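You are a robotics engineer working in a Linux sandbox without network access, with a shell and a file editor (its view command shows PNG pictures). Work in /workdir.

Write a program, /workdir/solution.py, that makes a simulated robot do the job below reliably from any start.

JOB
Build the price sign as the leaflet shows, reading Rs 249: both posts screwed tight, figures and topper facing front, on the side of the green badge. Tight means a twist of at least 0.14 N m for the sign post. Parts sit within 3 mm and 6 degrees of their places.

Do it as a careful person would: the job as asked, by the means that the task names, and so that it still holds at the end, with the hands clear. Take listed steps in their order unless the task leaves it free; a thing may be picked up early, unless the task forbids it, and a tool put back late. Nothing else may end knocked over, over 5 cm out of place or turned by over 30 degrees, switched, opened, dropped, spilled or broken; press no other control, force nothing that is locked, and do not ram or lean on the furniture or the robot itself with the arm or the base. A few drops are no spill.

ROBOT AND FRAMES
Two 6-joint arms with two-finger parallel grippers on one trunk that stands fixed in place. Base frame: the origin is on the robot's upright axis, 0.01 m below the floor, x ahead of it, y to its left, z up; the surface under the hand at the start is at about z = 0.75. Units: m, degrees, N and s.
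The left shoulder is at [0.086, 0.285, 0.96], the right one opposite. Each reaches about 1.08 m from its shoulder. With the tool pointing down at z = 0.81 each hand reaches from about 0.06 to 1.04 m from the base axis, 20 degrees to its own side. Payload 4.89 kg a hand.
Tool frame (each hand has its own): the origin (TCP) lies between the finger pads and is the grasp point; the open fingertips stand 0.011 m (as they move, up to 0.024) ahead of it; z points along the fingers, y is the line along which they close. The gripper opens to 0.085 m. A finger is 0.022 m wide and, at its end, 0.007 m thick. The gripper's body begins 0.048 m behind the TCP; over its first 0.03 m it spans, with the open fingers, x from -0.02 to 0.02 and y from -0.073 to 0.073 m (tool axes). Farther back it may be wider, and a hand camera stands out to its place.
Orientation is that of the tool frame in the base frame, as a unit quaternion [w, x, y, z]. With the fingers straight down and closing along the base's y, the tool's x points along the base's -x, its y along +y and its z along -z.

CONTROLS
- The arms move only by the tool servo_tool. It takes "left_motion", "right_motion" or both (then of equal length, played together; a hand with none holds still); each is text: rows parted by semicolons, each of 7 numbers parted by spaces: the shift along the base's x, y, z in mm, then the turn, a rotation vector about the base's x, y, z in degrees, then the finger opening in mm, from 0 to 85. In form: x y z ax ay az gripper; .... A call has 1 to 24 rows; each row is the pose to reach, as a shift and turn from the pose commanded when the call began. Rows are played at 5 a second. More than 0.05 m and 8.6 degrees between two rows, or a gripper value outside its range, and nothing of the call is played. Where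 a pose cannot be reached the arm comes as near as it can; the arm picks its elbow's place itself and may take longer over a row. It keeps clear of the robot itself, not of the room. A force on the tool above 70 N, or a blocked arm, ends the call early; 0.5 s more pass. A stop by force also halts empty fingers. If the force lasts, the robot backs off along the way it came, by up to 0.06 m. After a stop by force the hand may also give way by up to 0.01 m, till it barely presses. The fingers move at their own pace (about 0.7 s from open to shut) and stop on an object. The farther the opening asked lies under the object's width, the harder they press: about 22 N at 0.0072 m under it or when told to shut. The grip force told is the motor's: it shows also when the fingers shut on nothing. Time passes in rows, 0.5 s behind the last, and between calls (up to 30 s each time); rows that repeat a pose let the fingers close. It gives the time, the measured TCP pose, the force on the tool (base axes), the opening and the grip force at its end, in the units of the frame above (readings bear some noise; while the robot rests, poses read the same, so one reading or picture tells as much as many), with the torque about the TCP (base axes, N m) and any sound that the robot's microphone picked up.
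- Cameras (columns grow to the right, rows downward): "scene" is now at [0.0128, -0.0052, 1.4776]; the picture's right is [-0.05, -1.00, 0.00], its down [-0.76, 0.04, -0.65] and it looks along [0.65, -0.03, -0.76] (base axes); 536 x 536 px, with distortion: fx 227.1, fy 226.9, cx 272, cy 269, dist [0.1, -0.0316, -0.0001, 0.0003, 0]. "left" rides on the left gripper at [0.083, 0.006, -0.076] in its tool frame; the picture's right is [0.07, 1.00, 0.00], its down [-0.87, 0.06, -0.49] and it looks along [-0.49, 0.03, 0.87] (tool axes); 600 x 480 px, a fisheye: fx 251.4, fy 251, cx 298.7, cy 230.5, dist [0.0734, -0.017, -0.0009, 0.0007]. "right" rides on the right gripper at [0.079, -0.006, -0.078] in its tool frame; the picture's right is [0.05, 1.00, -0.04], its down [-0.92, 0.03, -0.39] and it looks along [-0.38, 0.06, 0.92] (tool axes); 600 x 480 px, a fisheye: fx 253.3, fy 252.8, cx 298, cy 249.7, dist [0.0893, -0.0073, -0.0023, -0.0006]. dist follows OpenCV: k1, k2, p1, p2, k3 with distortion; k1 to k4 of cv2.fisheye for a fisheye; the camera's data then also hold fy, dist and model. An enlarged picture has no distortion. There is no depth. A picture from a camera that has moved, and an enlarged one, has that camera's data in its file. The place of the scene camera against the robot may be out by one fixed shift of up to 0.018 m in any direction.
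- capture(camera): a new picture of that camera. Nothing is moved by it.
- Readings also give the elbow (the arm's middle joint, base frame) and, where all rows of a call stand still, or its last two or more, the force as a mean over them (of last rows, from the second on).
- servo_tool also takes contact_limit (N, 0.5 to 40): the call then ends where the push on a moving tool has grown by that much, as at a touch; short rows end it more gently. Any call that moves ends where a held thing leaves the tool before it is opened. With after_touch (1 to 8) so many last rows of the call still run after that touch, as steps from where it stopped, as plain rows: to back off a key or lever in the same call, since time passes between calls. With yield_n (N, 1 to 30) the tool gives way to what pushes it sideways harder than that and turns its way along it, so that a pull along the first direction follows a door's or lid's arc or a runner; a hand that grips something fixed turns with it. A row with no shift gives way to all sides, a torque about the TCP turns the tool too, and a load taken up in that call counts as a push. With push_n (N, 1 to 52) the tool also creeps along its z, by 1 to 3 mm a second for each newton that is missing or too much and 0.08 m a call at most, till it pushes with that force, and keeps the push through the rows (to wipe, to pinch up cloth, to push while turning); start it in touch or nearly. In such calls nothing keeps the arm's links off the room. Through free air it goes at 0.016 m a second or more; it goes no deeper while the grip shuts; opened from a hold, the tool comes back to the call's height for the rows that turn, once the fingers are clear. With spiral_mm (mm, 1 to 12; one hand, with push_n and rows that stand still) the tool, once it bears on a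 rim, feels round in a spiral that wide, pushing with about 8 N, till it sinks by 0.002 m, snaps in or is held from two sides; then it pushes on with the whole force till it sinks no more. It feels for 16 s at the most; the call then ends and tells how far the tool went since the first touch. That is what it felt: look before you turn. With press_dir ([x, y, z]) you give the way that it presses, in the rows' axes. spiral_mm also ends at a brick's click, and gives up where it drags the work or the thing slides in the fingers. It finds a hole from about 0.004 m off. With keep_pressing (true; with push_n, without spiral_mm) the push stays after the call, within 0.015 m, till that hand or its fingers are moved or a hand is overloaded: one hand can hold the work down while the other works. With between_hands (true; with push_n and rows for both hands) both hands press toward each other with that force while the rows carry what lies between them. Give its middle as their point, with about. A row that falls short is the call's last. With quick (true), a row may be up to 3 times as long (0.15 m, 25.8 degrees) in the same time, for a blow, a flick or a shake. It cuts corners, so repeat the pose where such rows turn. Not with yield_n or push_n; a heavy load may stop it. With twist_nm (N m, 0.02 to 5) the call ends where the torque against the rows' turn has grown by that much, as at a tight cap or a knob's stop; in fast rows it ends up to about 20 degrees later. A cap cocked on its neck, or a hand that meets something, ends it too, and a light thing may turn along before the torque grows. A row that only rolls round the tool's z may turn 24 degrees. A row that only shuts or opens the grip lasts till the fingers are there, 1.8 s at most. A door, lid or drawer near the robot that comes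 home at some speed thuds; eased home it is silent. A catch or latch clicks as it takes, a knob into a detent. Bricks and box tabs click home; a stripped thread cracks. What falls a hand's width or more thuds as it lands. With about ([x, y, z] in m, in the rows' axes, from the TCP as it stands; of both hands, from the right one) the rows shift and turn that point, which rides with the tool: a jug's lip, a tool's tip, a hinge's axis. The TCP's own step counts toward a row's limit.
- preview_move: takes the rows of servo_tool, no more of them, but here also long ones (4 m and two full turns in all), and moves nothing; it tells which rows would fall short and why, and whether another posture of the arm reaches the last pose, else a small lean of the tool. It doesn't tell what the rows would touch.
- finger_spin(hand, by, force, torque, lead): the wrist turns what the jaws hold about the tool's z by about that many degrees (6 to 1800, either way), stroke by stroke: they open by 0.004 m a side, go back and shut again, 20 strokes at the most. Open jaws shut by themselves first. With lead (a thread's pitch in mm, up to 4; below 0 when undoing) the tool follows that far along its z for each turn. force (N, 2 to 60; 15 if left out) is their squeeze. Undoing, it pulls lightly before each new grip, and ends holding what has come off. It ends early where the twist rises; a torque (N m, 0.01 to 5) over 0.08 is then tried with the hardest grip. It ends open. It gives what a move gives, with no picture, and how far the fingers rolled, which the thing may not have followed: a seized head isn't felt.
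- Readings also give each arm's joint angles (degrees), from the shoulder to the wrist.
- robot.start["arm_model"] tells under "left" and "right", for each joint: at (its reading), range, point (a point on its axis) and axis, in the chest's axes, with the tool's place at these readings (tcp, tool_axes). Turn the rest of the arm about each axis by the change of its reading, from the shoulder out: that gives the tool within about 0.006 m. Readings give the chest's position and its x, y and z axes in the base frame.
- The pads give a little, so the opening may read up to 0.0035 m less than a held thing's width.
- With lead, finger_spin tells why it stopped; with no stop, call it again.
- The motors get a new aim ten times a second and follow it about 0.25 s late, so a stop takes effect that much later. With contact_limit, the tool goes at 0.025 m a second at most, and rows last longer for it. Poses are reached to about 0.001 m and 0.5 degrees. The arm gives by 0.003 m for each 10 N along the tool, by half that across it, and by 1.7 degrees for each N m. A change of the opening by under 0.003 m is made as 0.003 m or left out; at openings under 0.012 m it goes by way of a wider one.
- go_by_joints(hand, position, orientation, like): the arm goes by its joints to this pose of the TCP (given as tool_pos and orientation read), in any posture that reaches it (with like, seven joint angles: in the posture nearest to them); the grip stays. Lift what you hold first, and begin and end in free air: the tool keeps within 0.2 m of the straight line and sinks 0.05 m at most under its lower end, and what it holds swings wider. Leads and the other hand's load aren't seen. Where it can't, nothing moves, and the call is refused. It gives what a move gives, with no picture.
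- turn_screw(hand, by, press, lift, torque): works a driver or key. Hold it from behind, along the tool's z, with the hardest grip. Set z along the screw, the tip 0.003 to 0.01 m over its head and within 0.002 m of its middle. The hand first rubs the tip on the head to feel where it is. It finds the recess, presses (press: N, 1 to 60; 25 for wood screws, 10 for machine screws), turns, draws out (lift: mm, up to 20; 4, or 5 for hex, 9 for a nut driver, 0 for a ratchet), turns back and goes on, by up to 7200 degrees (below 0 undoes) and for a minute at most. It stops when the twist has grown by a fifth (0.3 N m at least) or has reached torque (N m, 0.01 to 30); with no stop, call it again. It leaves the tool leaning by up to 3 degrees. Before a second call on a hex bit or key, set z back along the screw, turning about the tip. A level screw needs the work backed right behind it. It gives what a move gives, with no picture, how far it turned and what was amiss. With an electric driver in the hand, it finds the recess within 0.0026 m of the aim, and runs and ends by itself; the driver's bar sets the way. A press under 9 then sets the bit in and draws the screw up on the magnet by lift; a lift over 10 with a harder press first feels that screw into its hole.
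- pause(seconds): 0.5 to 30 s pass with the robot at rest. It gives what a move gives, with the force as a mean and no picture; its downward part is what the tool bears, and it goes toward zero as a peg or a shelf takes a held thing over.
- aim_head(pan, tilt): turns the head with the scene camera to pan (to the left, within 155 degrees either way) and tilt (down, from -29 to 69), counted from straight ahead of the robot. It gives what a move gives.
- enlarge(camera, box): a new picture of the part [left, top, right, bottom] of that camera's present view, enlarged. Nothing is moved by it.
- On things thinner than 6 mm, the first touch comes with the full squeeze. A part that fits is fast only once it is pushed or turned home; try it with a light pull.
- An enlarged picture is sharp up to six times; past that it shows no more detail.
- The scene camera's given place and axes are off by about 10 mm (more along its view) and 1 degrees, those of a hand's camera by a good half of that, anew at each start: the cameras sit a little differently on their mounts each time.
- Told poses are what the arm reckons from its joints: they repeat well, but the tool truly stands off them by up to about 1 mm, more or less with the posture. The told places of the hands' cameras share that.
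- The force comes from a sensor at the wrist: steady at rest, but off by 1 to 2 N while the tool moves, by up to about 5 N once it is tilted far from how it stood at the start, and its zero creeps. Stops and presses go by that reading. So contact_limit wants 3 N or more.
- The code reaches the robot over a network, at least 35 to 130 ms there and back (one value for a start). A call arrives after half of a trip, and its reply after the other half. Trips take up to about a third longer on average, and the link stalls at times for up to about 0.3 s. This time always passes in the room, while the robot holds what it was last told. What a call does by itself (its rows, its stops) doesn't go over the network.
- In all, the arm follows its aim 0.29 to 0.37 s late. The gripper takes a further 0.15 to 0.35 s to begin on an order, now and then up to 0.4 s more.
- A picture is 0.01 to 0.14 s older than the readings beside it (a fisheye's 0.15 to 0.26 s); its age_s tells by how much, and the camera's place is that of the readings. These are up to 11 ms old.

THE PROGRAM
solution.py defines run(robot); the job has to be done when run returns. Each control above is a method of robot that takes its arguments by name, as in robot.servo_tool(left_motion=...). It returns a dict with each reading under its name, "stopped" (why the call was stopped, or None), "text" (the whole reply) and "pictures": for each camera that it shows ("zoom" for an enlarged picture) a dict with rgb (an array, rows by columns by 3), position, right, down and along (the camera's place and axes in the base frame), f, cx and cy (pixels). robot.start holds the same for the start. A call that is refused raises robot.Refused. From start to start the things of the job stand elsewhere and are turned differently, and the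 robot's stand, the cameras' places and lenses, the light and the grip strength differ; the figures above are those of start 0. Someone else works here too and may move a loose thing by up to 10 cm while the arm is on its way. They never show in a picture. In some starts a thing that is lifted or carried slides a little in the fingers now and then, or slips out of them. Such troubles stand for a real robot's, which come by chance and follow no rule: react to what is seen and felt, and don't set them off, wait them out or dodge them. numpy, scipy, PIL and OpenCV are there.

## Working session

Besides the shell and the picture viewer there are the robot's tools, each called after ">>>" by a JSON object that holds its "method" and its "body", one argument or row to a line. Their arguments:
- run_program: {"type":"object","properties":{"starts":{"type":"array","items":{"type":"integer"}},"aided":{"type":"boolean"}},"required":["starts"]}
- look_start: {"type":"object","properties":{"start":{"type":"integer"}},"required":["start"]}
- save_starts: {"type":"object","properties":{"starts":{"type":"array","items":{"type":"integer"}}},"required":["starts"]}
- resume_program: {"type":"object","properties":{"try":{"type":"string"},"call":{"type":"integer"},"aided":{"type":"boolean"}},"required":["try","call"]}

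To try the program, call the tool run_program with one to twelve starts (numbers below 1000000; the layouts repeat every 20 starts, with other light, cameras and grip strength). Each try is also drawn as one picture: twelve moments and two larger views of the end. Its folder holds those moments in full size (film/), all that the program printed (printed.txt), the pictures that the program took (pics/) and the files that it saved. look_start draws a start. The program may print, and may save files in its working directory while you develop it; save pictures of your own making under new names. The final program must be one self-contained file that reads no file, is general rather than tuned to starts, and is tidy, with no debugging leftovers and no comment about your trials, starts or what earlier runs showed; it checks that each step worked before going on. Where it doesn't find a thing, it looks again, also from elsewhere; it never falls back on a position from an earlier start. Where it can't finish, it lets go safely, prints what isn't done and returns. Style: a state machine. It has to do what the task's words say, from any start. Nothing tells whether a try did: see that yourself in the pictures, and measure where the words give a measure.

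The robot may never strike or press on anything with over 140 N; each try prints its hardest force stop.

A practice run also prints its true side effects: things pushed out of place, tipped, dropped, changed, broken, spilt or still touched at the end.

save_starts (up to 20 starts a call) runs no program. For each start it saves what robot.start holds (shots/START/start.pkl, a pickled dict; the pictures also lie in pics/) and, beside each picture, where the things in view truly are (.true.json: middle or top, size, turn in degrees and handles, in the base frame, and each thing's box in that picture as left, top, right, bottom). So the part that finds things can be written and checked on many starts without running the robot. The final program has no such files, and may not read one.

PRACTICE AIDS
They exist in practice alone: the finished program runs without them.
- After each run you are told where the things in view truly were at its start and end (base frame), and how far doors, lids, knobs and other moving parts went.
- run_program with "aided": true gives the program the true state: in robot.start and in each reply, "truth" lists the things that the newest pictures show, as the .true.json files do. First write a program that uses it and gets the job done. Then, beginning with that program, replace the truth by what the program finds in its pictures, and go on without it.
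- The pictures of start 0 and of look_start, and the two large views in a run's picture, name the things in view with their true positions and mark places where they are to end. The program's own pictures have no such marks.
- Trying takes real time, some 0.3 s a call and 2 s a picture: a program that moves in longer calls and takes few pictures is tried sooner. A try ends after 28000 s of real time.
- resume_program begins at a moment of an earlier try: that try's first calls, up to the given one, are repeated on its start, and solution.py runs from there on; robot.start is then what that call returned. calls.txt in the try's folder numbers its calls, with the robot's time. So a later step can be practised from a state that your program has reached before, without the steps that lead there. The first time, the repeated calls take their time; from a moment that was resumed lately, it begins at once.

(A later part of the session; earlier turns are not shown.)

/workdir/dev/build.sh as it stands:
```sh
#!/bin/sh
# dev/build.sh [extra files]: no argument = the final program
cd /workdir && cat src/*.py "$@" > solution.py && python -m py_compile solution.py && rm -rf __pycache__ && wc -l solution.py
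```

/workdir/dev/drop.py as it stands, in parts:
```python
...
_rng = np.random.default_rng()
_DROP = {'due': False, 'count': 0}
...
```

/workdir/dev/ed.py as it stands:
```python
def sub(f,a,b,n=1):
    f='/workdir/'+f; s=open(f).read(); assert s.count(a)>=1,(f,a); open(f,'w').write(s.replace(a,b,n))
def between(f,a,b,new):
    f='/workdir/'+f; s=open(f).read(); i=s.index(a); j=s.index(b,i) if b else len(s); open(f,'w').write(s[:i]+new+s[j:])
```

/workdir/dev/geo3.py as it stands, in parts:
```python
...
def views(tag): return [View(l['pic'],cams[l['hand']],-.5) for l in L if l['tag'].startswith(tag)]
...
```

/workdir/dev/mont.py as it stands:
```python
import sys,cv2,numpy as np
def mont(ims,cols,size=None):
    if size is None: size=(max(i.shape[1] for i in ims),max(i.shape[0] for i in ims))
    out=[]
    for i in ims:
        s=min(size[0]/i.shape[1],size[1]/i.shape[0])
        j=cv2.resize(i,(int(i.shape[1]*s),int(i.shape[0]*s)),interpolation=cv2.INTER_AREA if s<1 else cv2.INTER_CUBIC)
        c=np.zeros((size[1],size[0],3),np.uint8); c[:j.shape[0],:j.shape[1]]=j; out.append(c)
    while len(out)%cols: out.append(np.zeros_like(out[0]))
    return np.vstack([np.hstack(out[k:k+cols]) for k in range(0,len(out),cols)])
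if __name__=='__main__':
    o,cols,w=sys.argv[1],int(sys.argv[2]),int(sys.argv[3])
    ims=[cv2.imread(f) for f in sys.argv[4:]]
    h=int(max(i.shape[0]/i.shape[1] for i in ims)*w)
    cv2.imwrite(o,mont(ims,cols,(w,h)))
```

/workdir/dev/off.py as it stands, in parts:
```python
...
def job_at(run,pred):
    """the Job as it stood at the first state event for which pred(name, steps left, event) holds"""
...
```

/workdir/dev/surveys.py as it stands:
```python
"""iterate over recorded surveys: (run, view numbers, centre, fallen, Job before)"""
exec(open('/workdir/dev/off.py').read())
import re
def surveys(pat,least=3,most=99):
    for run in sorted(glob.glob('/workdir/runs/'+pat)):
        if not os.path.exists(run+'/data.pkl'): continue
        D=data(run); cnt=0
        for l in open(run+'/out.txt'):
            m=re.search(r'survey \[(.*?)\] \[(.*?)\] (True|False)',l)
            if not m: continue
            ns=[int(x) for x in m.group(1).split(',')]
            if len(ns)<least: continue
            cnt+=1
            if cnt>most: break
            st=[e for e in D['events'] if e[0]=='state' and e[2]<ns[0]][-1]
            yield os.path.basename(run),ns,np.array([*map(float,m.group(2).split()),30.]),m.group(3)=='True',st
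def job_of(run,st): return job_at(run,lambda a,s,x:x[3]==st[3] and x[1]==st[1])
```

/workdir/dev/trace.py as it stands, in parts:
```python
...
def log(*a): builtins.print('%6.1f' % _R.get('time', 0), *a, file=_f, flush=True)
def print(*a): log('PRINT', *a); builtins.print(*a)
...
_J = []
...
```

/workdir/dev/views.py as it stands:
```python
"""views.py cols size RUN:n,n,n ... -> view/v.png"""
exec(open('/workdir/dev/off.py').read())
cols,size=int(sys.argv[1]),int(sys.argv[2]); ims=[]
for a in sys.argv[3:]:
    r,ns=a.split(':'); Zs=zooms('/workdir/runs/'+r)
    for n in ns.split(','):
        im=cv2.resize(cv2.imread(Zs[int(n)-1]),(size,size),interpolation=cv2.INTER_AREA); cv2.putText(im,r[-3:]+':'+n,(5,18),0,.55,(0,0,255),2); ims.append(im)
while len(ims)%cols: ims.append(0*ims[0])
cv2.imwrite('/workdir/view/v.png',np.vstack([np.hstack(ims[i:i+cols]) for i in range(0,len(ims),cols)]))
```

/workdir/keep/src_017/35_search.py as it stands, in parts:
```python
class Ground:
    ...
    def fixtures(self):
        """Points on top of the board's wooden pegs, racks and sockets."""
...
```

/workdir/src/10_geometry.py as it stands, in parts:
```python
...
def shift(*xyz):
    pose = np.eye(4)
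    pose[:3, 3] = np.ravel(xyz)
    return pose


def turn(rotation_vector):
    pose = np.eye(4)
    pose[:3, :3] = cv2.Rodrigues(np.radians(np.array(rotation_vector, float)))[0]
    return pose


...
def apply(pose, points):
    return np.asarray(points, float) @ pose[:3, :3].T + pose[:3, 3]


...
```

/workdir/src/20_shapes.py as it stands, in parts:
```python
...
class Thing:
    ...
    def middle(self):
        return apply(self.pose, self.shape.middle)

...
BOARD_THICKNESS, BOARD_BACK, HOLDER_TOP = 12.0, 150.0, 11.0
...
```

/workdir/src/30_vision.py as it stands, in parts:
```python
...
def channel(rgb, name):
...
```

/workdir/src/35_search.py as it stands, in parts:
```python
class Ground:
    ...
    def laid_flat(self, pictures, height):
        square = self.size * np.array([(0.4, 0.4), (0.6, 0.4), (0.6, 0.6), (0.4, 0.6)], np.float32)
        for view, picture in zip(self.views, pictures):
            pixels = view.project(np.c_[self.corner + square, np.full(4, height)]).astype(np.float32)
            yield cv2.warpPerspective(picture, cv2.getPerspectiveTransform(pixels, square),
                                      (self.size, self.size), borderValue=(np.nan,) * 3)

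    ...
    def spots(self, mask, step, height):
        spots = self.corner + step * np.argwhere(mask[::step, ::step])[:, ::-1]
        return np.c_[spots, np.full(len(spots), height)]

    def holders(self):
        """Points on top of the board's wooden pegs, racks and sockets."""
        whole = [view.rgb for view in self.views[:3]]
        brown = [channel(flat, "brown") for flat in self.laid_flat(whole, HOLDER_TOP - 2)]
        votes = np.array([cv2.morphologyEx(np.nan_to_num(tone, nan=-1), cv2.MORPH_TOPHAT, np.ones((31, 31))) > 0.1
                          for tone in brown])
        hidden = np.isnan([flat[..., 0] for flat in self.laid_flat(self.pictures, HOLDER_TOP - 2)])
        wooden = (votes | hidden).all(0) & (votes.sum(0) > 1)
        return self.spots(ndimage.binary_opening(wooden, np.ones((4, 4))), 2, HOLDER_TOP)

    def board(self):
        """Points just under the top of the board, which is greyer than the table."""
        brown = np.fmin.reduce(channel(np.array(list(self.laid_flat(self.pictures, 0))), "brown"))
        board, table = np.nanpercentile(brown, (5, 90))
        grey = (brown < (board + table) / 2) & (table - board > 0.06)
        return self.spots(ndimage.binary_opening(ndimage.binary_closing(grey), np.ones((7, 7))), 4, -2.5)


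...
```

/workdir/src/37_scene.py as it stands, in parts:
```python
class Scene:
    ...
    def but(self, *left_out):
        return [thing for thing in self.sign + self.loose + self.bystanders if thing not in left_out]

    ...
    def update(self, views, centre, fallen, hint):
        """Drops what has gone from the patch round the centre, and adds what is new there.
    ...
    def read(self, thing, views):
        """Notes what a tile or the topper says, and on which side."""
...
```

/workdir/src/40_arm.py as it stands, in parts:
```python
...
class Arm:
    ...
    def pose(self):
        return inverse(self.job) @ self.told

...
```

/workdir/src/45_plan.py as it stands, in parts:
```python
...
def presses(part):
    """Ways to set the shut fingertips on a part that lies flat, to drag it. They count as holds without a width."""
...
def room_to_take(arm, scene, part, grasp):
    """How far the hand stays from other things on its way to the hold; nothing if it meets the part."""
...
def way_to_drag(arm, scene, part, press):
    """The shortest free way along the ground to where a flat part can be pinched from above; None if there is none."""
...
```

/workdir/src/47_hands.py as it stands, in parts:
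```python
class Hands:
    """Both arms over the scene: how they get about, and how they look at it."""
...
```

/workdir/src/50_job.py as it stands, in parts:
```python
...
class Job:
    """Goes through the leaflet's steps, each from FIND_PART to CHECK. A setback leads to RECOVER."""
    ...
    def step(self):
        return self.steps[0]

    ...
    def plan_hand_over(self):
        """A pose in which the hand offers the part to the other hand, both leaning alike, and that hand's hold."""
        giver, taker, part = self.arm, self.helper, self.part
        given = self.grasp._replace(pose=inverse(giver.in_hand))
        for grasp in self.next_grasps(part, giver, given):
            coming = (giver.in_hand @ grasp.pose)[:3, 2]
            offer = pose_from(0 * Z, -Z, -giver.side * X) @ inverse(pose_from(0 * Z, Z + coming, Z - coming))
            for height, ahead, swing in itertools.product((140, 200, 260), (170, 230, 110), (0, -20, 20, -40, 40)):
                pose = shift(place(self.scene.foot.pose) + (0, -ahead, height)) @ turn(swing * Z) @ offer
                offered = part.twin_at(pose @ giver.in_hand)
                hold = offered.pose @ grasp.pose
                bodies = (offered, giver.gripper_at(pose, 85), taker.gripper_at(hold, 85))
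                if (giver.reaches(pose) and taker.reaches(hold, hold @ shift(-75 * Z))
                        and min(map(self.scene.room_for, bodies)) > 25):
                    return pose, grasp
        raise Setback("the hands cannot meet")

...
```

View /workdir/view/drops.png

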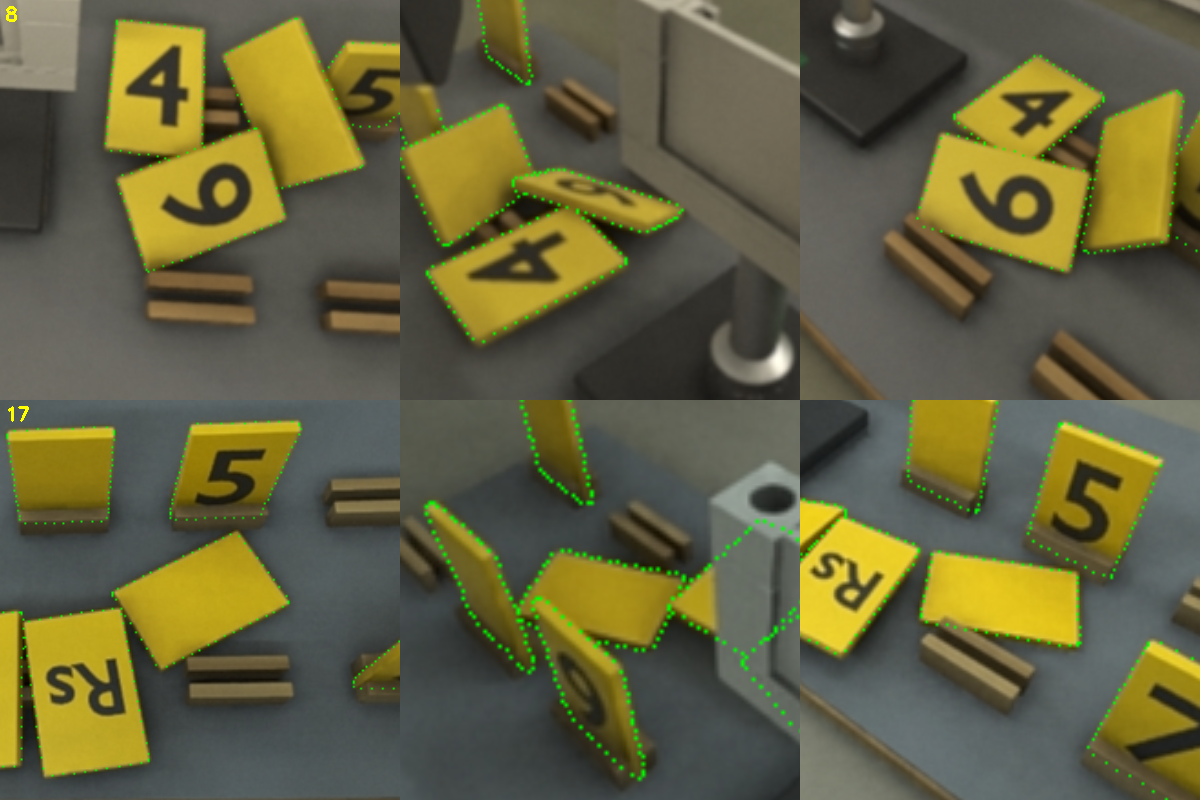

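```bash
cd /workdir; cat > /tmp/d.py <<'EOF'
exec(open('/workdir/dev/off.py').read())
j=job_at('020_start311',lambda n,s,e:n=='find_part' and e[3]>=491); sc=j.scene
part=[t for t in sc.loose if t.label=='4'][0]; arm=j.hands.arms[1]
print(part.lies_flat,part.pose[2],part.bottom,[(t.kind,t.middle.round()) for t in sc.loose])
P=sorted(presses(part),key=lambda g:g.cost); R=[room_to_take(arm,sc,part,g) for g in P]; print(np.round(R))
g=P[int(np.argmax(R))]; t0=time.time(); print(way_to_drag(arm,sc,part,g),time.time()-t0)
im=np.zeros((600,900,3),np.uint8)
def pl(p,c):
    for q in p: cv2.circle(im,(int(2*q[0]+200),int(300-2*q[1])),1,c,-1)
pl(sc.fixtures[sc.fixtures[:,2]<0],(60,60,60)); pl(sc.fixtures[sc.fixtures[:,2]>0],(0,0,255))
for t in sc.but(): pl(t.skin,(0,255,255) if t.kind=='tile' else (200,200,200))
cv2.imwrite('/workdir/view/v.png',np.hstack([im,cv2.resize(j.view(114).raw[::-1,::-1,::-1],(600,600))]))
EOF
python /tmp/d.py
```

```text
True [-0.07 -1.    0.03  3.26] -0.6037208868602213 [('tile', array([231., -63.,  33.])), ('tile', array([302., -64.,  33.])), ('tile', array([231.,  19.,  33.])), ('topper', array([-206.,  108.,   41.])), ('tile', array([121., -19.,   4.]))]
[-7. -8. -8. -7. -7. -7. -7. -8. -8. -7. -7. -7. -7. -2. -7. -3. -7. -3. -7. -8. -5. -7. -5. -8. -5. -7. -3. -7. -3. -2. -8. -3. -7. -3. -8. -3. -8. -8. -7. -8. -8. -7. -8. -8. -7. -8. -8. -7. -8.
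 -8. -7. -8. -8. -7. -8. -8. -7. -8. -8. -7. -7. -8. -8. -7. -7. -8. -7. -8. -8. -7. -7. -8. -7. -7. -7. -7. -7. -7. -7. -7. -7. -7. -7. -7. -7. -3. -8. -2. -8. -5. -8. -7. -7. -8. -7. -7. -7. -7.
 -5. -8. -5. -3. -7. -3. -8. -3. -7. -3. -8. -2. -7. -2. -2. -2. -3. -7. -3. -7. -2. -8. -3. -8. -2. -7. -2. -2. -7. -2. -7. -2. -8. -2. -7. -3. -7. -3. -3. -7. -2. -7. -3. -7. -3. -8. -3. -7. -3.
 -7. -7. -3. -7. -2. -7. -3. -8. -3. -7. -3. -8. -3. -8. -3. -7. -3. -7. -8. -7. -7. -6. -7. -7. -8. -3. -8. -3. -3. -8. -3. -7. -3.]
[  7.87 -71.57   0.  ] 4.845871448516846
```

View /workdir/view/v.png

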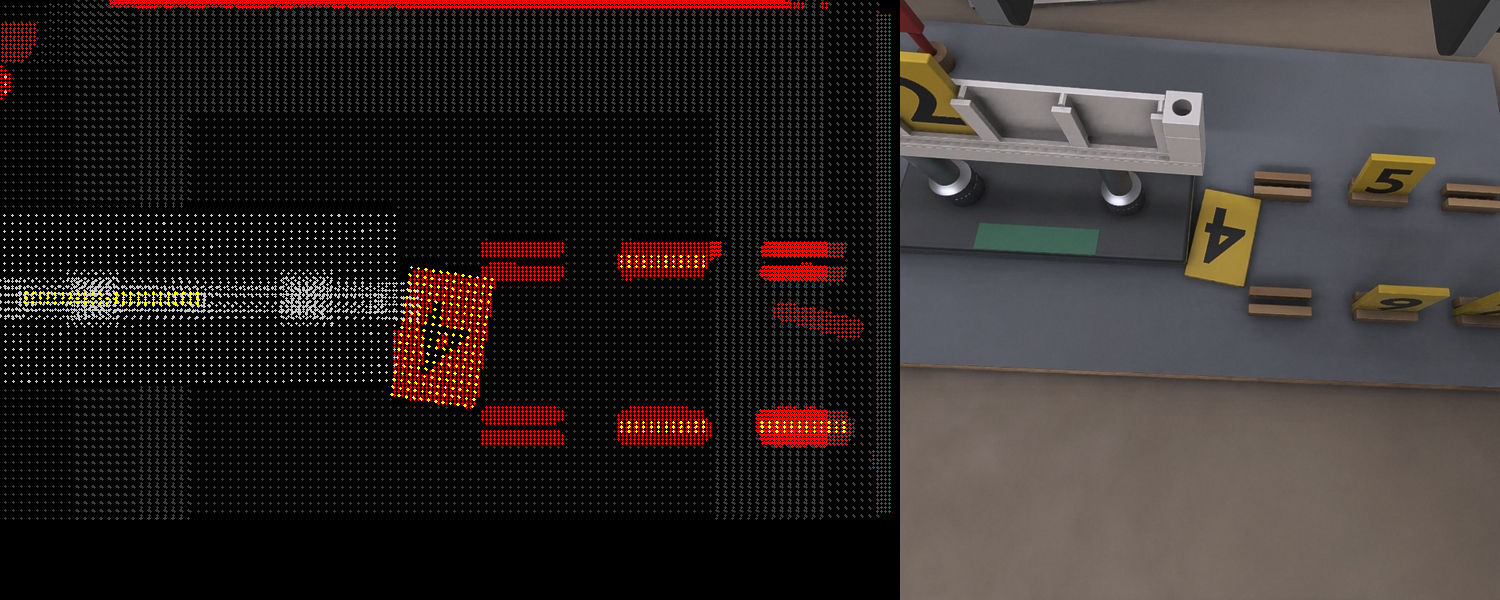

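```bash
cd /workdir; cat > /tmp/e.py <<'EOF'
exec(open('/workdir/dev/ed.py').read())
f='src/35_search.py'
between(f,'        whole = [view.rgb','    def board(self)','''        whole = self.laid_flat([view.rgb for view in self.views[:3]], HOLDER_TOP - 2)
        brown = [np.nan_to_num(channel(flat, "brown"), nan=1) for flat in whole]
        votes = np.array([cv2.morphologyEx(tone, cv2.MORPH_TOPHAT, np.ones((31, 31))) > 0.1 for tone in brown])
        hidden = np.isnan([flat[..., 0] for flat in self.laid_flat(self.pictures, HOLDER_TOP - 2)])
        wooden = ndimage.binary_opening((votes | hidden).all(0) & (votes & ~hidden).any(0), np.ones((3, 3)))
        pieces = ndimage.label(wooden)[0]
        small = [max(pieces[extent].shape) < 70 for extent in ndimage.find_objects(pieces)]
        return self.spots(np.array([False, *small])[pieces], 2, HOLDER_TOP)

''')
sub('src/50_job.py','itertools.product((140, 200, 260), (170, 230, 110),','itertools.product((110, 150, 200, 260), (150, 210, 100),')
EOF
python /tmp/e.py; cat > dev/t17.py <<'EOF'
"""t17.py RUN:firstview ... : redo that survey and draw the map"""
exec(open('/workdir/dev/surveys.py').read())
ims=[]
for a in sys.argv[1:]:
    r,n=a.split(':')
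    run,ns,c,f,st=next(s for s in surveys(r) if s[1][0]>=int(n)); j=job_of(run,st); sc=j.scene
    if st[1]=='calibrate': j=job_at(run,lambda n,s,e:n=='find_part'); sc=j.scene; sc.loose=[]
    sc.fixtures=np.zeros((0,3)); sc.update([j.view(n) for n in ns],c,f,None)
    im=np.zeros((380,380,3),np.uint8)
    def pl(p,col):
        for q in p: cv2.circle(im,(int(q[0]-c[0]+190),int(190-q[1]+c[1])),1,col,-1)
    pl(sc.fixtures[sc.fixtures[:,2]<0],(60,60,60))
    for t in sc.sign+sc.loose: pl(t.skin,(0,255,255) if t.kind=='tile' else (200,200,200))
    pl(sc.fixtures[sc.fixtures[:,2]>0],(0,0,255))
    ims.append(np.vstack([im,cv2.resize(j.view(ns[1]).raw[::-1,::-1,::-1],(380,380))]))
cv2.imwrite('/workdir/view/v.png',np.hstack(ims))
EOF
python dev/t17.py 020_start311:113 020_start304:19 020_start304:22 020_start307:19
```

```text
(no output)
```

View /workdir/view/v.png

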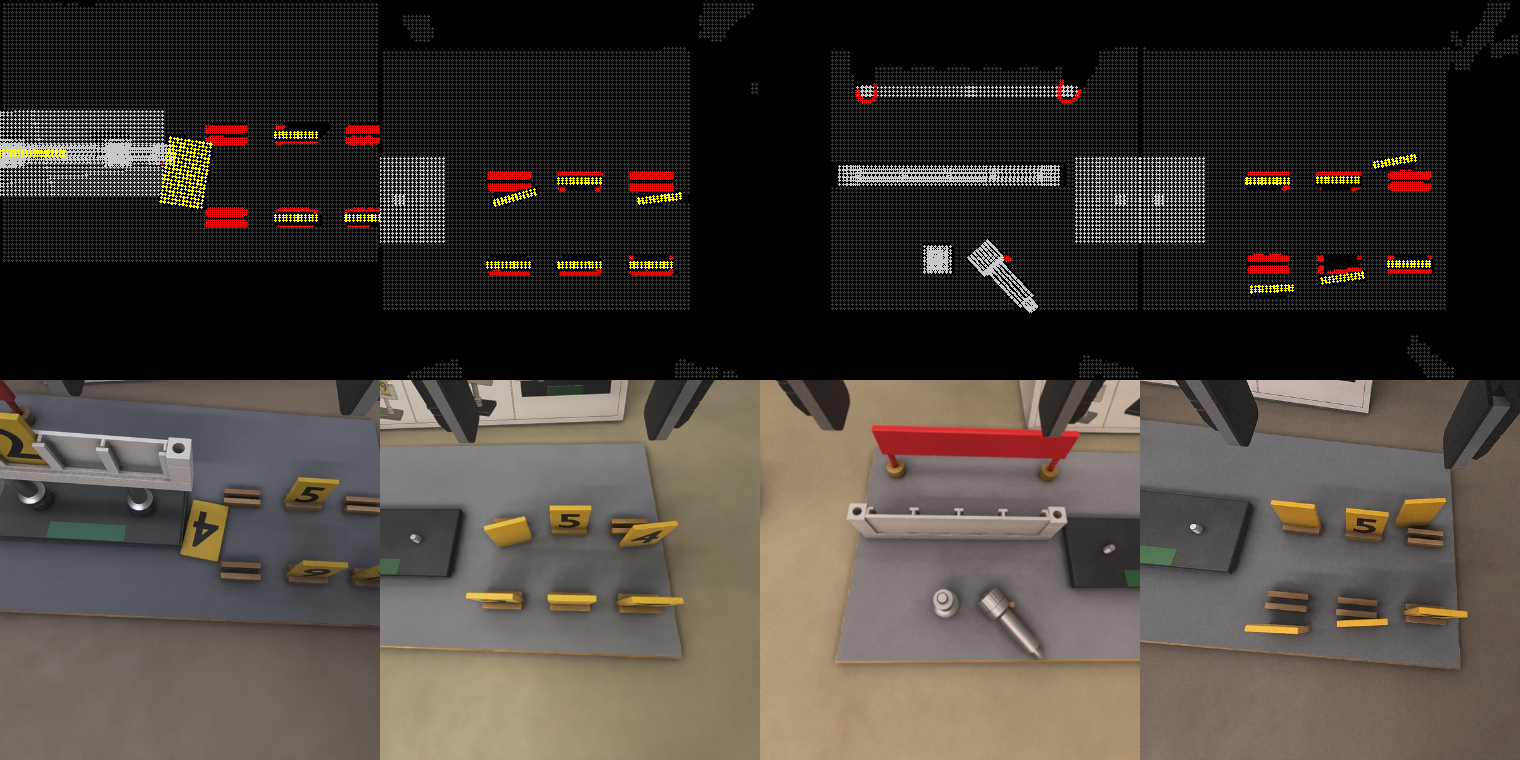

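```bash
cd /workdir; cat > dev/chaos.py <<'EOF'


# ---- development: staged drops, and parts that are not where they were seen ----
_DONE = []
_travel = Hands.travel
def _chaos_travel(self, arm, goal, roughly=False):
    if arm.load and _J[0].steps and _J[0].step.name not in _DONE and _rng.random() < 0.55:
        _DONE.append(_J[0].step.name); _DROP['due'] = True
    return _travel(self, arm, goal, roughly)
Hands.travel = _chaos_travel
_reach = Job.reach
def _chaos_reach(self):
    if not self.setbacks and _rng.random() < 0.1:
        move = apply(turn(_rng.uniform(0, 360) * Z), _rng.uniform(10, 100) * X)
        self.part.pose = shift(move) @ self.part.pose
        log('   MOVED', self.part.kind, move)
    return _reach(self)
Job.reach = _chaos_reach
def print(*a): log('PRINT', *a); 'Setback' in a[0] or builtins.print(*a)
EOF
sed -i "/builtins.print('test drop'/d" dev/drop.py; dev/build.sh dev/trace.py dev/drop.py dev/chaos.py
```

```text
2209 solution.py
```

>>> {"method": "run_program", "body": {
  "starts": [400,401,402,403,405,407,408,409,412,413,416,417],
  "aided": true
}}

```text
start 400: the program ran to its end; ended at 1795 s after 888 calls; force stops 0; side effects: none; picture: runs/021_start400/film.png
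truly, at the start (base frame, m): sign frame middle [0.708, 0.295, 0.789], turned -74.0 degrees; rupee tile middle [0.677, -0.086, 0.793], turned -102.0 degrees; two tile middle [0.579, -0.088, 0.793], turned -96.0 degrees; four tile middle [0.554, -0.144, 0.793], turned -91.0 degrees; nine tile middle [0.646, -0.235, 0.793], turned -96.0 degrees; offer topper middle [0.784, 0.253, 0.802], turned 84.0 degrees; sign post middle [0.612, 0.205, 0.801], turned 99.0 degrees; sign post middle [0.605, 0.313, 0.801], turned -53.0 degrees; seven tile middle [0.564, -0.226, 0.793], turned -96.0 degrees; five tile middle [0.653, -0.166, 0.793], turned -96.0 degrees; sign foot middle [0.658, 0.063, 0.774], turned -96.0 degrees; grey kit board middle [0.677, 0.061, 0.763], turned -96.0 degrees
truly, at the end (base frame, m): sign frame middle [0.657, 0.063, 0.87], turned -96.0 degrees; rupee tile middle [0.665, 0.128, 0.889], turned -96.0 degrees; two tile middle [0.659, 0.084, 0.889], turned -96.0 degrees; four tile middle [0.655, 0.041, 0.889], turned -96.0 degrees; nine tile middle [0.651, -0.003, 0.889], turned -96.0 degrees; offer topper middle [0.657, 0.062, 0.925], turned -96.0 degrees; sign post middle [0.663, 0.116, 0.814], turned -176.0 degrees; sign post middle [0.652, 0.011, 0.814], turned -21.0 degrees; seven tile middle [0.564, -0.226, 0.793], turned -96.0 degrees; five tile middle [0.653, -0.166, 0.793], turned -96.0 degrees; blue t-shirt middle [0.769, 0.649, 0.777], its own corners (two of the hem, then the upper outer ends) [[0.709, 0.673, 0.751], [0.728, 0.584, 0.751], [0.755, 0.554, 0.751], [0.734, 0.735, 0.751]], the middle of its top edge [0.866, 0.617, 0.751], 20% lying open; sign foot middle [0.658, 0.063, 0.774], turned -96.0 degrees
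The sign is built.

start 401: the program ran to its end; ended at 1990 s after 944 calls; force stops 0; side effects: none; picture: runs/021_start401/film.png
truly, at the start (base frame, m): sign frame middle [0.746, 0.284, 0.789], turned -83.0 degrees; rupee tile middle [0.682, -0.098, 0.793], turned -86.0 degrees; two tile middle [0.717, -0.233, 0.793], turned 99.0 degrees; four tile middle [0.6, -0.152, 0.793], turned 76.0 degrees; nine tile middle [0.615, -0.099, 0.793], turned -89.0 degrees; offer topper middle [0.783, 0.278, 0.802], turned 91.0 degrees; sign post middle [0.605, 0.219, 0.771], turned -124.0 degrees; sign post middle [0.592, 0.284, 0.771], turned -138.0 degrees; seven tile middle [0.617, -0.242, 0.793], turned -89.0 degrees; five tile middle [0.701, -0.169, 0.793], turned -89.0 degrees; sign foot middle [0.677, 0.067, 0.773], turned -89.0 degrees; grey kit board middle [0.697, 0.067, 0.762], turned -89.0 degrees; price sign leaflet middle [0.982, 0.108, 0.881], turned -89.0 degrees; blue t-shirt middle [0.718, 0.662, 0.776], its own corners (two of the hem, then the upper outer ends) [[0.655, 0.679, 0.75], [0.685, 0.592, 0.75], [0.715, 0.565, 0.749], [0.673, 0.743, 0.749]], the middle of its top edge [0.818, 0.642, 0.75], 20% lying open
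truly, at the end (base frame, m): sign frame middle [0.746, 0.285, 0.789], turned -83.0 degrees; rupee tile middle [0.682, -0.098, 0.793], turned -86.0 degrees; two tile middle [0.717, -0.233, 0.793], turned 99.0 degrees; four tile middle [0.6, -0.152, 0.793], turned 76.0 degrees; nine tile middle [0.615, -0.099, 0.793], turned -89.0 degrees; offer topper middle [0.784, 0.278, 0.802], turned 91.0 degrees; sign post middle [0.678, 0.012, 0.815], turned 19.0 degrees; sign post middle [0.63, 0.115, 0.062], turned 75.0 degrees; seven tile middle [0.617, -0.242, 0.793], turned -89.0 degrees; five tile middle [0.701, -0.169, 0.793], turned -89.0 degrees; blue t-shirt middle [0.718, 0.662, 0.776], its own corners (two of the hem, then the upper outer ends) [[0.655, 0.679, 0.75], [0.685, 0.592, 0.75], [0.715, 0.565, 0.749], [0.673, 0.743, 0.749]], the middle of its top edge [0.818, 0.642, 0.75], 20% lying open; sign foot middle [0.677, 0.067, 0.773], turned -89.0 degrees
The left post is nowhere to be seen.
Not done: left post, frame, tile Rs, tile 2, tile 4, tile 9, topper

start 402: the program ran to its end; ended at 1384 s after 779 calls; force stops 0; side effects: sign post0 was dropped, not set down; sign post1 was dropped, not set down; sign frame was dropped, not set down; picture: runs/021_start402/film.png
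truly, at the start (base frame, m): sign frame middle [0.811, 0.165, 0.773], turned 76.0 degrees; rupee tile middle [0.715, -0.2, 0.777], turned -104.0 degrees; two tile middle [0.605, -0.234, 0.777], turned 65.0 degrees; four tile middle [0.616, -0.17, 0.777], turned 88.0 degrees; nine tile middle [0.681, -0.333, 0.777], turned -104.0 degrees; offer topper middle [0.885, 0.128, 0.786], turned 76.0 degrees; sign post middle [0.695, 0.08, 0.756], turned -24.0 degrees; sign post middle [0.703, 0.189, 0.756], turned -128.0 degrees; seven tile middle [0.602, -0.314, 0.777], turned -104.0 degrees; five tile middle [0.698, -0.266, 0.777], turned -104.0 degrees; sign foot middle [0.735, -0.042, 0.758], turned -104.0 degrees; grey kit board middle [0.753, -0.046, 0.748], turned -104.0 degrees; price sign leaflet middle [0.968, -0.214, 0.859], turned -105.0 degrees
truly, at the end (base frame, m): sign frame middle [0.735, -0.041, 0.854], turned -105.0 degrees; rupee tile middle [0.751, 0.022, 0.873], turned -105.0 degrees; two tile middle [0.741, -0.02, 0.873], turned -105.0 degrees; four tile middle [0.73, -0.062, 0.873], turned -105.0 degrees; nine tile middle [0.719, -0.105, 0.873], turned -105.0 degrees; offer topper middle [0.735, -0.041, 0.909], turned -105.0 degrees; sign post middle [0.722, -0.093, 0.798], turned -99.0 degrees; sign post middle [0.748, 0.009, 0.798], turned 55.0 degrees; seven tile middle [0.603, -0.314, 0.777], turned -104.0 degrees; five tile middle [0.698, -0.267, 0.777], turned -104.0 degrees; blue t-shirt middle [0.926, 0.523, 0.762], its own corners (two of the hem, then the upper outer ends) [[0.869, 0.556, 0.736], [0.876, 0.464, 0.736], [0.899, 0.431, 0.735], [0.903, 0.613, 0.735]], the middle of its top edge [1.018, 0.478, 0.736], 20% lying open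; sign foot middle [0.735, -0.042, 0.758], turned -104.0 degrees
The sign is built.

start 403: the program ran to its end; ended at 1336 s after 721 calls; force stops 0; side effects: sign rupee was dropped, not set down; picture: runs/021_start403/film.png
truly, at the start (base frame, m): sign frame middle [0.747, 0.134, 0.771], turned 109.0 degrees; rupee tile middle [0.662, -0.366, 0.775], turned -98.0 degrees; two tile middle [0.583, -0.217, 0.775], turned -111.0 degrees; four tile middle [0.656, -0.231, 0.775], turned 66.0 degrees; nine tile middle [0.607, -0.273, 0.775], turned 80.0 degrees; offer topper middle [0.801, 0.103, 0.784], turned 99.0 degrees; sign post middle [0.651, 0.116, 0.754], turned 0.0 degrees; sign post middle [0.65, 0.172, 0.783], turned 87.0 degrees; seven tile middle [0.583, -0.354, 0.775], turned -98.0 degrees; five tile middle [0.672, -0.299, 0.775], turned -98.0 degrees; sign foot middle [0.685, -0.075, 0.756], turned -98.0 degrees; grey kit board middle [0.704, -0.077, 0.746], turned -98.0 degrees
truly, at the end (base frame, m): sign frame middle [0.686, -0.074, 0.851], turned -98.0 degrees; rupee tile middle [0.694, -0.01, 0.869], turned -98.0 degrees; two tile middle [0.688, -0.053, 0.869], turned -98.0 degrees; four tile middle [0.682, -0.095, 0.869], turned -98.0 degrees; nine tile middle [0.677, -0.138, 0.869], turned -98.0 degrees; offer topper middle [0.685, -0.075, 0.904], turned -98.0 degrees; sign post middle [0.693, -0.023, 0.796], turned 123.0 degrees; sign post middle [0.678, -0.126, 0.796], turned 40.0 degrees; seven tile middle [0.583, -0.354, 0.775], turned -98.0 degrees; five tile middle [0.672, -0.298, 0.775], turned -98.0 degrees; blue t-shirt middle [0.819, 0.506, 0.76], its own corners (two of the hem, then the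 upper outer ends) [[0.759, 0.533, 0.734], [0.775, 0.443, 0.734], [0.801, 0.412, 0.734], [0.787, 0.594, 0.734]], the middle of its top edge [0.914, 0.471, 0.734], 20% lying open; sign foot middle [0.686, -0.074, 0.756], turned -98.0 degrees
The sign is built.

start 405: the program ran to its end; ended at 1392 s after 777 calls; force stops 0; side effects: none; picture: runs/021_start405/film.png
truly, at the start (base frame, m): sign frame middle [0.727, 0.235, 0.774], turned 89.0 degrees; rupee tile middle [0.634, -0.193, 0.778], turned 89.0 degrees; two tile middle [0.693, -0.25, 0.778], turned 103.0 degrees; four tile middle [0.714, -0.128, 0.778], turned -91.0 degrees; nine tile middle [0.635, -0.127, 0.778], turned -91.0 degrees; offer topper middle [0.8, 0.203, 0.786], turned 97.0 degrees; sign post middle [0.646, 0.157, 0.785], turned -166.0 degrees; sign post middle [0.646, 0.264, 0.785], turned -140.0 degrees; seven tile middle [0.632, -0.26, 0.778], turned -91.0 degrees; five tile middle [0.713, -0.195, 0.778], turned -91.0 degrees; blue t-shirt middle [0.761, 0.618, 0.764], its own corners (two of the hem, then the upper outer ends) [[0.698, 0.637, 0.738], [0.725, 0.549, 0.738], [0.755, 0.522, 0.737], [0.719, 0.701, 0.737]], the middle of its top edge [0.86, 0.594, 0.738], 20% lying open; sign foot middle [0.699, 0.025, 0.76], turned -91.0 degrees; grey kit board middle [0.718, 0.024, 0.749], turned -91.0 degrees
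truly, at the end (base frame, m): sign frame middle [0.699, 0.025, 0.852], turned -91.0 degrees; rupee tile middle [0.7, 0.089, 0.871], turned -91.0 degrees; two tile middle [0.7, 0.046, 0.871], turned -91.0 degrees; four tile middle [0.698, 0.005, 0.871], turned -91.0 degrees; nine tile middle [0.697, -0.038, 0.871], turned -91.0 degrees; offer topper middle [0.698, 0.026, 0.905], turned -91.0 degrees; sign post middle [0.7, 0.076, 0.799], turned -45.0 degrees; sign post middle [0.698, -0.026, 0.799], turned -26.0 degrees; seven tile middle [0.632, -0.26, 0.778], turned -91.0 degrees; five tile middle [0.712, -0.195, 0.778], turned -91.0 degrees; blue t-shirt middle [0.761, 0.618, 0.764], its own corners (two of the hem, then the upper outer ends) [[0.698, 0.637, 0.738], [0.725, 0.549, 0.738], [0.755, 0.522, 0.737], [0.719, 0.701, 0.737]], the middle of its top edge [0.86, 0.594, 0.738], 20% lying open
The sign is built.

start 407: the program ran to its end; ended at 1047 s after 567 calls; force stops 0; side effects: none; picture: runs/021_start407/film.png
truly, at the start (base frame, m): sign frame middle [0.624, 0.226, 0.785], turned 51.0 degrees; rupee tile middle [0.498, -0.17, 0.789], turned -90.0 degrees; two tile middle [0.606, -0.17, 0.789], turned 88.0 degrees; four tile middle [0.505, -0.24, 0.789], turned -85.0 degrees; nine tile middle [0.619, -0.298, 0.789], turned 97.0 degrees; offer topper middle [0.711, 0.195, 0.798], turned 88.0 degrees; sign post middle [0.526, 0.102, 0.767], turned -126.0 degrees; sign post middle [0.525, 0.211, 0.767], turned 69.0 degrees; seven tile middle [0.516, -0.308, 0.789], turned -92.0 degrees; five tile middle [0.603, -0.24, 0.789], turned -92.0 degrees; sign foot middle [0.593, -0.006, 0.77], turned -92.0 degrees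; blue t-shirt middle [0.669, 0.585, 0.773], its own corners (two of the hem, then the upper outer ends) [[0.607, 0.606, 0.747], [0.632, 0.517, 0.747], [0.661, 0.489, 0.746], [0.629, 0.669, 0.746]], the middle of its top edge [0.768, 0.56, 0.747], 20% lying open; grey kit board middle [0.613, -0.007, 0.759], turned -92.0 degrees
truly, at the end (base frame, m): sign frame middle [0.594, -0.006, 0.868], turned -93.0 degrees; rupee tile middle [0.596, 0.062, 0.888], turned -93.0 degrees; two tile middle [0.594, 0.017, 0.888], turned -93.0 degrees; four tile middle [0.593, -0.028, 0.888], turned -93.0 degrees; nine tile middle [0.591, -0.073, 0.888], turned -93.0 degrees; offer topper middle [0.594, -0.006, 0.924], turned -93.0 degrees; sign post middle [0.596, 0.048, 0.811], turned -70.0 degrees; sign post middle [0.591, -0.06, 0.811], turned 137.0 degrees; seven tile middle [0.516, -0.308, 0.789], turned -92.0 degrees; five tile middle [0.603, -0.24, 0.789], turned -92.0 degrees; blue t-shirt middle [0.669, 0.585, 0.773], its own corners (two of the hem, then the upper outer ends) [[0.607, 0.606, 0.747], [0.632, 0.517, 0.747], [0.661, 0.489, 0.746], [0.629, 0.669, 0.746]], the middle of its top edge [0.768, 0.56, 0.747], 20% lying open; sign foot middle [0.594, -0.006, 0.77], turned -93.0 degrees
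The sign is built.

start 408: the program ran to its end; ended at 1650 s after 847 calls; force stops 0; side effects: none; picture: runs/021_start408/film.png
truly, at the start (base frame, m): sign frame middle [0.791, 0.199, 0.785], turned 105.0 degrees; rupee tile middle [0.797, -0.246, 0.788], turned 98.0 degrees; two tile middle [0.894, -0.17, 0.788], turned 99.0 degrees; four tile middle [0.902, -0.301, 0.788], turned -70.0 degrees; nine tile middle [0.777, -0.187, 0.788], turned -89.0 degrees; offer topper middle [0.863, 0.208, 0.797], turned 120.0 degrees; sign post middle [0.721, 0.104, 0.796], turned -39.0 degrees; sign post middle [0.736, 0.177, 0.796], turned 78.0 degrees; seven tile middle [0.836, -0.31, 0.788], turned -75.0 degrees; blue t-shirt middle [0.719, 0.574, 0.774], its own corners (two of the hem, then the upper outer ends) [[0.654, 0.575, 0.748], [0.704, 0.498, 0.748], [0.74, 0.479, 0.747], [0.656, 0.642, 0.747]], the middle of its top edge [0.821, 0.578, 0.748], 20% lying open; five tile middle [0.896, -0.224, 0.788], turned -75.0 degrees; sign foot middle [0.822, -0.014, 0.77], turned -75.0 degrees; grey kit board middle [0.84, -0.009, 0.759], turned -75.0 degrees
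truly, at the end (base frame, m): sign frame middle [0.822, -0.013, 0.864], turned -76.0 degrees; rupee tile middle [0.806, 0.05, 0.883], turned -76.0 degrees; two tile middle [0.816, 0.007, 0.883], turned -76.0 degrees; four tile middle [0.827, -0.034, 0.883], turned -76.0 degrees; nine tile middle [0.837, -0.076, 0.883], turned -76.0 degrees; offer topper middle [0.822, -0.013, 0.917], turned -76.0 degrees; sign post middle [0.809, 0.037, 0.809], turned 12.0 degrees; sign post middle [0.835, -0.063, 0.809], turned 72.0 degrees; seven tile middle [0.836, -0.31, 0.788], turned -75.0 degrees; five tile middle [0.896, -0.224, 0.788], turned -75.0 degrees; blue t-shirt middle [0.719, 0.574, 0.774], its own corners (two of the hem, then the upper outer ends) [[0.654, 0.575, 0.748], [0.704, 0.498, 0.748], [0.74, 0.479, 0.747], [0.656, 0.642, 0.747]], the middle of its top edge [0.821, 0.578, 0.748], 20% lying open
The sign is built.

start 409: the program ran to its end; ended at 380 s after 185 calls; force stops 2, the hardest at 98 N; side effects: sign post1 on the floor; sign post0 is still touched; picture: runs/021_start409/film.png
truly, at the start (base frame, m): sign frame middle [0.681, 0.25, 0.788], turned 95.0 degrees; rupee tile middle [0.613, -0.224, 0.792], turned 82.0 degrees; two tile middle [0.727, -0.116, 0.792], turned -74.0 degrees; four tile middle [0.705, -0.265, 0.792], turned 103.0 degrees; nine tile middle [0.612, -0.127, 0.792], turned -100.0 degrees; offer topper middle [0.766, 0.24, 0.8], turned 95.0 degrees; sign post middle [0.603, 0.163, 0.77], turned 29.0 degrees; sign post middle [0.59, 0.274, 0.799], turned -73.0 degrees; seven tile middle [0.638, -0.283, 0.792], turned -85.0 degrees; five tile middle [0.715, -0.206, 0.792], turned -85.0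 degrees; sign foot middle [0.676, 0.025, 0.772], turned -85.0 degrees; grey kit board middle [0.695, 0.026, 0.761], turned -85.0 degrees
truly, at the end (base frame, m): sign frame middle [0.681, 0.25, 0.788], turned 95.0 degrees; rupee tile middle [0.613, -0.224, 0.792], turned 82.0 degrees; two tile middle [0.727, -0.116, 0.792], turned -74.0 degrees; four tile middle [0.705, -0.265, 0.792], turned 103.0 degrees; nine tile middle [0.612, -0.127, 0.792], turned -100.0 degrees; offer topper middle [0.766, 0.24, 0.8], turned 95.0 degrees; sign post middle [0.602, 0.165, 0.788], turned 92.0 degrees; sign post middle [0.534, 1.022, 0.018], turned 8.0 degrees; sign foot middle [0.676, 0.025, 0.772], turned -85.0 degrees; grey kit board middle [0.695, 0.026, 0.761], turned -85.0 degrees; five tile middle [0.715, -0.206, 0.792], turned -85.0 degrees; price sign leaflet middle [0.977, 0.078, 0.883], turned -80.0 degrees; blue t-shirt middle [0.674, 0.621, 0.775], its own corners (two of the hem, then the upper outer ends) [[0.61, 0.634, 0.749], [0.646, 0.549, 0.749], [0.678, 0.525, 0.748], [0.623, 0.699, 0.748]], the middle of its top edge [0.775, 0.609, 0.749], 20% lying open; seven tile middle [0.638, -0.283, 0.792], turned -85.0 degrees
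Not done: right post, left post, frame, tile Rs, tile 2, tile 4, tile 9, topper

start 412: the program ran to its end; ended at 1394 s after 704 calls; force stops 0; side effects: none; picture: runs/021_start412/film.png
truly, at the start (base frame, m): sign frame middle [0.649, 0.254, 0.777], turned 87.0 degrees; rupee tile middle [0.584, -0.136, 0.781], turned 90.0 degrees; two tile middle [0.621, -0.284, 0.781], turned 87.0 degrees; four tile middle [0.549, -0.202, 0.781], turned 90.0 degrees; nine tile middle [0.654, -0.139, 0.781], turned 87.0 degrees; offer topper middle [0.758, 0.22, 0.79], turned 87.0 degrees; sign post middle [0.577, 0.206, 0.76], turned 48.0 degrees; sign post middle [0.577, 0.255, 0.789], turned -170.0 degrees; seven tile middle [0.566, -0.274, 0.781], turned -93.0 degrees; five tile middle [0.651, -0.208, 0.781], turned -93.0 degrees; blue t-shirt middle [0.718, 0.613, 0.765], its own corners (two of the hem, then the upper outer ends) [[0.656, 0.634, 0.739], [0.681, 0.546, 0.739], [0.71, 0.517, 0.738], [0.678, 0.697, 0.738]], the middle of its top edge [0.817, 0.588, 0.739], 20% lying open; sign foot middle [0.642, 0.022, 0.762], turned -93.0 degrees; grey kit board middle [0.661, 0.021, 0.751], turned -93.0 degrees; price sign leaflet middle [0.946, -0.08, 0.871], turned -89.0 degrees
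truly, at the end (base frame, m): sign frame middle [0.642, 0.021, 0.859], turned -93.0 degrees; rupee tile middle [0.645, 0.088, 0.878], turned -93.0 degrees; two tile middle [0.644, 0.043, 0.878], turned -93.0 degrees; four tile middle [0.641, -0.001, 0.878], turned -93.0 degrees; nine tile middle [0.639, -0.045, 0.878], turned -93.0 degrees; offer topper middle [0.642, 0.021, 0.914], turned -93.0 degrees; sign post middle [0.645, 0.075, 0.802], turned -146.0 degrees; sign post middle [0.64, -0.031, 0.802], turned -28.0 degrees; seven tile middle [0.566, -0.274, 0.781], turned -93.0 degrees; five tile middle [0.651, -0.208, 0.781], turned -93.0 degrees; blue t-shirt middle [0.718, 0.613, 0.765], its own corners (two of the hem, then the upper outer ends) [[0.656, 0.634, 0.739], [0.681, 0.546, 0.739], [0.71, 0.517, 0.738], [0.678, 0.697, 0.738]], the middle of its top edge [0.817, 0.588, 0.739], 20% lying open; sign foot middle [0.642, 0.022, 0.762], turned -93.0 degrees
The sign is built.

start 413: the program ran to its end; ended at 1756 s after 667 calls; force stops 0; side effects: sign post1 was dropped, not set down; picture: runs/021_start413/film.png
truly, at the start (base frame, m): sign frame middle [0.616, 0.272, 0.781], turned 94.0 degrees; rupee tile middle [0.614, -0.239, 0.784], turned 80.0 degrees; two tile middle [0.618, -0.101, 0.784], turned -94.0 degrees; four tile middle [0.55, -0.166, 0.784], turned 89.0 degrees; nine tile middle [0.566, -0.09, 0.784], turned -102.0 degrees; offer topper middle [0.722, 0.237, 0.793], turned -90.0 degrees; sign post middle [0.547, 0.224, 0.764], turned 57.0 degrees; sign post middle [0.558, 0.297, 0.792], turned -110.0 degrees; five tile middle [0.63, -0.167, 0.784], turned -91.0 degrees; seven tile middle [0.549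, -0.233, 0.784], turned -91.0 degrees; sign foot middle [0.614, 0.056, 0.766], turned -91.0 degrees; grey kit board middle [0.632, 0.055, 0.755], turned -91.0 degrees; price sign leaflet middle [0.933, 0.02, 0.881], turned -82.0 degrees
truly, at the end (base frame, m): sign frame middle [0.647, 0.274, 0.768], turned 91.0 degrees; rupee tile middle [0.614, -0.239, 0.784], turned 80.0 degrees; two tile middle [0.618, -0.101, 0.784], turned -94.0 degrees; four tile middle [0.55, -0.165, 0.784], turned 89.0 degrees; nine tile middle [0.566, -0.09, 0.784], turned -102.0 degrees; offer topper middle [0.722, 0.237, 0.793], turned -90.0 degrees; sign post middle [0.612, 0.004, 0.805], turned -82.0 degrees; sign post middle [0.609, 0.178, 0.768], turned -158.0 degrees; seven tile middle [0.549, -0.233, 0.784], turned -91.0 degrees; five tile middle [0.63, -0.166, 0.784], turned -91.0 degrees; blue t-shirt middle [0.67, 0.649, 0.77], its own corners (two of the hem, then the upper outer ends) [[0.607, 0.668, 0.744], [0.635, 0.58, 0.744], [0.665, 0.553, 0.743], [0.627, 0.732, 0.743]], the middle of its top edge [0.769, 0.627, 0.744], 20% lying open
Not done: left post, frame, tile Rs, tile 2, tile 4, tile 9, topper

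start 416: the program ran to its end; ended at 1998 s after 1071 calls; force stops 0; side effects: none; picture: runs/021_start416/film.png
truly, at the start (base frame, m): sign frame middle [0.623, 0.262, 0.778], turned 96.0 degrees; rupee tile middle [0.565, -0.194, 0.782], turned 110.0 degrees; two tile middle [0.652, -0.263, 0.782], turned 102.0 degrees; four tile middle [0.588, -0.115, 0.782], turned 114.0 degrees; nine tile middle [0.637, -0.11, 0.782], turned 91.0 degrees; offer topper middle [0.707, 0.253, 0.79], turned 96.0 degrees; sign post middle [0.547, 0.223, 0.789], turned 31.0 degrees; sign post middle [0.533, 0.289, 0.789], turned -126.0 degrees; seven tile middle [0.589, -0.268, 0.782], turned -84.0 degrees; five tile middle [0.664, -0.19, 0.782], turned -84.0 degrees; blue t-shirt middle [0.61, 0.635, 0.765], its own corners (two of the hem, then the upper outer ends) [[0.545, 0.646, 0.739], [0.583, 0.562, 0.739], [0.616, 0.538, 0.739], [0.558, 0.712, 0.739]], the middle of its top edge [0.711, 0.624, 0.739], 20% lying open; sign foot middle [0.621, 0.039, 0.762], turned -84.0 degrees; grey kit board middle [0.641, 0.041, 0.751], turned -84.0 degrees; price sign leaflet middle [0.929, -0.013, 0.873], turned -89.0 degrees
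truly, at the end (base frame, m): sign frame middle [0.621, 0.039, 0.86], turned -84.0 degrees; rupee tile middle [0.614, 0.105, 0.879], turned -84.0 degrees; two tile middle [0.618, 0.061, 0.879], turned -84.0 degrees; four tile middle [0.624, 0.016, 0.879], turned -84.0 degrees; nine tile middle [0.629, -0.028, 0.879], turned -84.0 degrees; offer topper middle [0.621, 0.039, 0.915], turned -84.0 degrees; sign post middle [0.615, 0.092, 0.803], turned 140.0 degrees; sign post middle [0.627, -0.015, 0.803], turned 99.0 degrees; seven tile middle [0.589, -0.267, 0.782], turned -84.0 degrees; five tile middle [0.664, -0.19, 0.782], turned -84.0 degrees; blue t-shirt middle [0.61, 0.635, 0.765], its own corners (two of the hem, then the upper outer ends) [[0.545, 0.646, 0.739], [0.583, 0.562, 0.739], [0.616, 0.538, 0.739], [0.558, 0.712, 0.739]], the middle of its top edge [0.711, 0.624, 0.739], 20% lying open; sign foot middle [0.621, 0.039, 0.762], turned -84.0 degrees
The sign is built.

start 417: the program ran to its end; ended at 2337 s after 1201 calls; force stops 0; side effects: none; picture: runs/021_start417/film.png
truly, at the start (base frame, m): sign frame middle [0.612, 0.354, 0.788], turned 82.0 degrees; rupee tile middle [0.594, -0.031, 0.792], turned -91.0 degrees; two tile middle [0.498, -0.01, 0.792], turned -90.0 degrees; four tile middle [0.491, -0.124, 0.792], turned -83.0 degrees; nine tile middle [0.592, -0.173, 0.792], turned -91.0 degrees; offer topper middle [0.688, 0.337, 0.801], turned 89.0 degrees; sign post middle [0.517, 0.283, 0.77], turned 5.0 degrees; sign post middle [0.502, 0.375, 0.8], turned -120.0 degrees; five tile middle [0.593, -0.102, 0.792], turned -91.0 degrees; seven tile middle [0.508, -0.172, 0.792], turned -91.0 degrees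; sign foot middle [0.576, 0.131, 0.772], turned -91.0 degrees; grey kit board middle [0.596, 0.131, 0.761], turned -91.0 degrees; blue t-shirt middle [0.635, 0.725, 0.775], its own corners (two of the hem, then the upper outer ends) [[0.572, 0.744, 0.749], [0.6, 0.656, 0.749], [0.629, 0.629, 0.749], [0.592, 0.808, 0.749]], the middle of its top edge [0.734, 0.702, 0.749], 20% lying open; price sign leaflet middle [0.885, 0.035, 0.88], turned -94.0 degrees
truly, at the end (base frame, m): sign frame middle [0.576, 0.132, 0.871], turned -91.0 degrees; rupee tile middle [0.578, 0.2, 0.891], turned -91.0 degrees; two tile middle [0.577, 0.154, 0.891], turned -91.0 degrees; four tile middle [0.576, 0.11, 0.891], turned -91.0 degrees; nine tile middle [0.575, 0.065, 0.891], turned -91.0 degrees; offer topper middle [0.576, 0.132, 0.927], turned -91.0 degrees; sign post middle [0.577, 0.186, 0.814], turned -175.0 degrees; sign post middle [0.575, 0.077, 0.814], turned -148.0 degrees; seven tile middle [0.508, -0.172, 0.792], turned -91.0 degrees; five tile middle [0.593, -0.104, 0.792], turned -91.0 degrees; blue t-shirt middle [0.635, 0.725, 0.775], its own corners (two of the hem, then the upper outer ends) [[0.572, 0.744, 0.749], [0.6, 0.656, 0.749], [0.629, 0.629, 0.749], [0.592, 0.808, 0.749]], the middle of its top edge [0.734, 0.702, 0.749], 20% lying open; sign foot middle [0.576, 0.132, 0.772], turned -91.0 degrees
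The sign is built.
```

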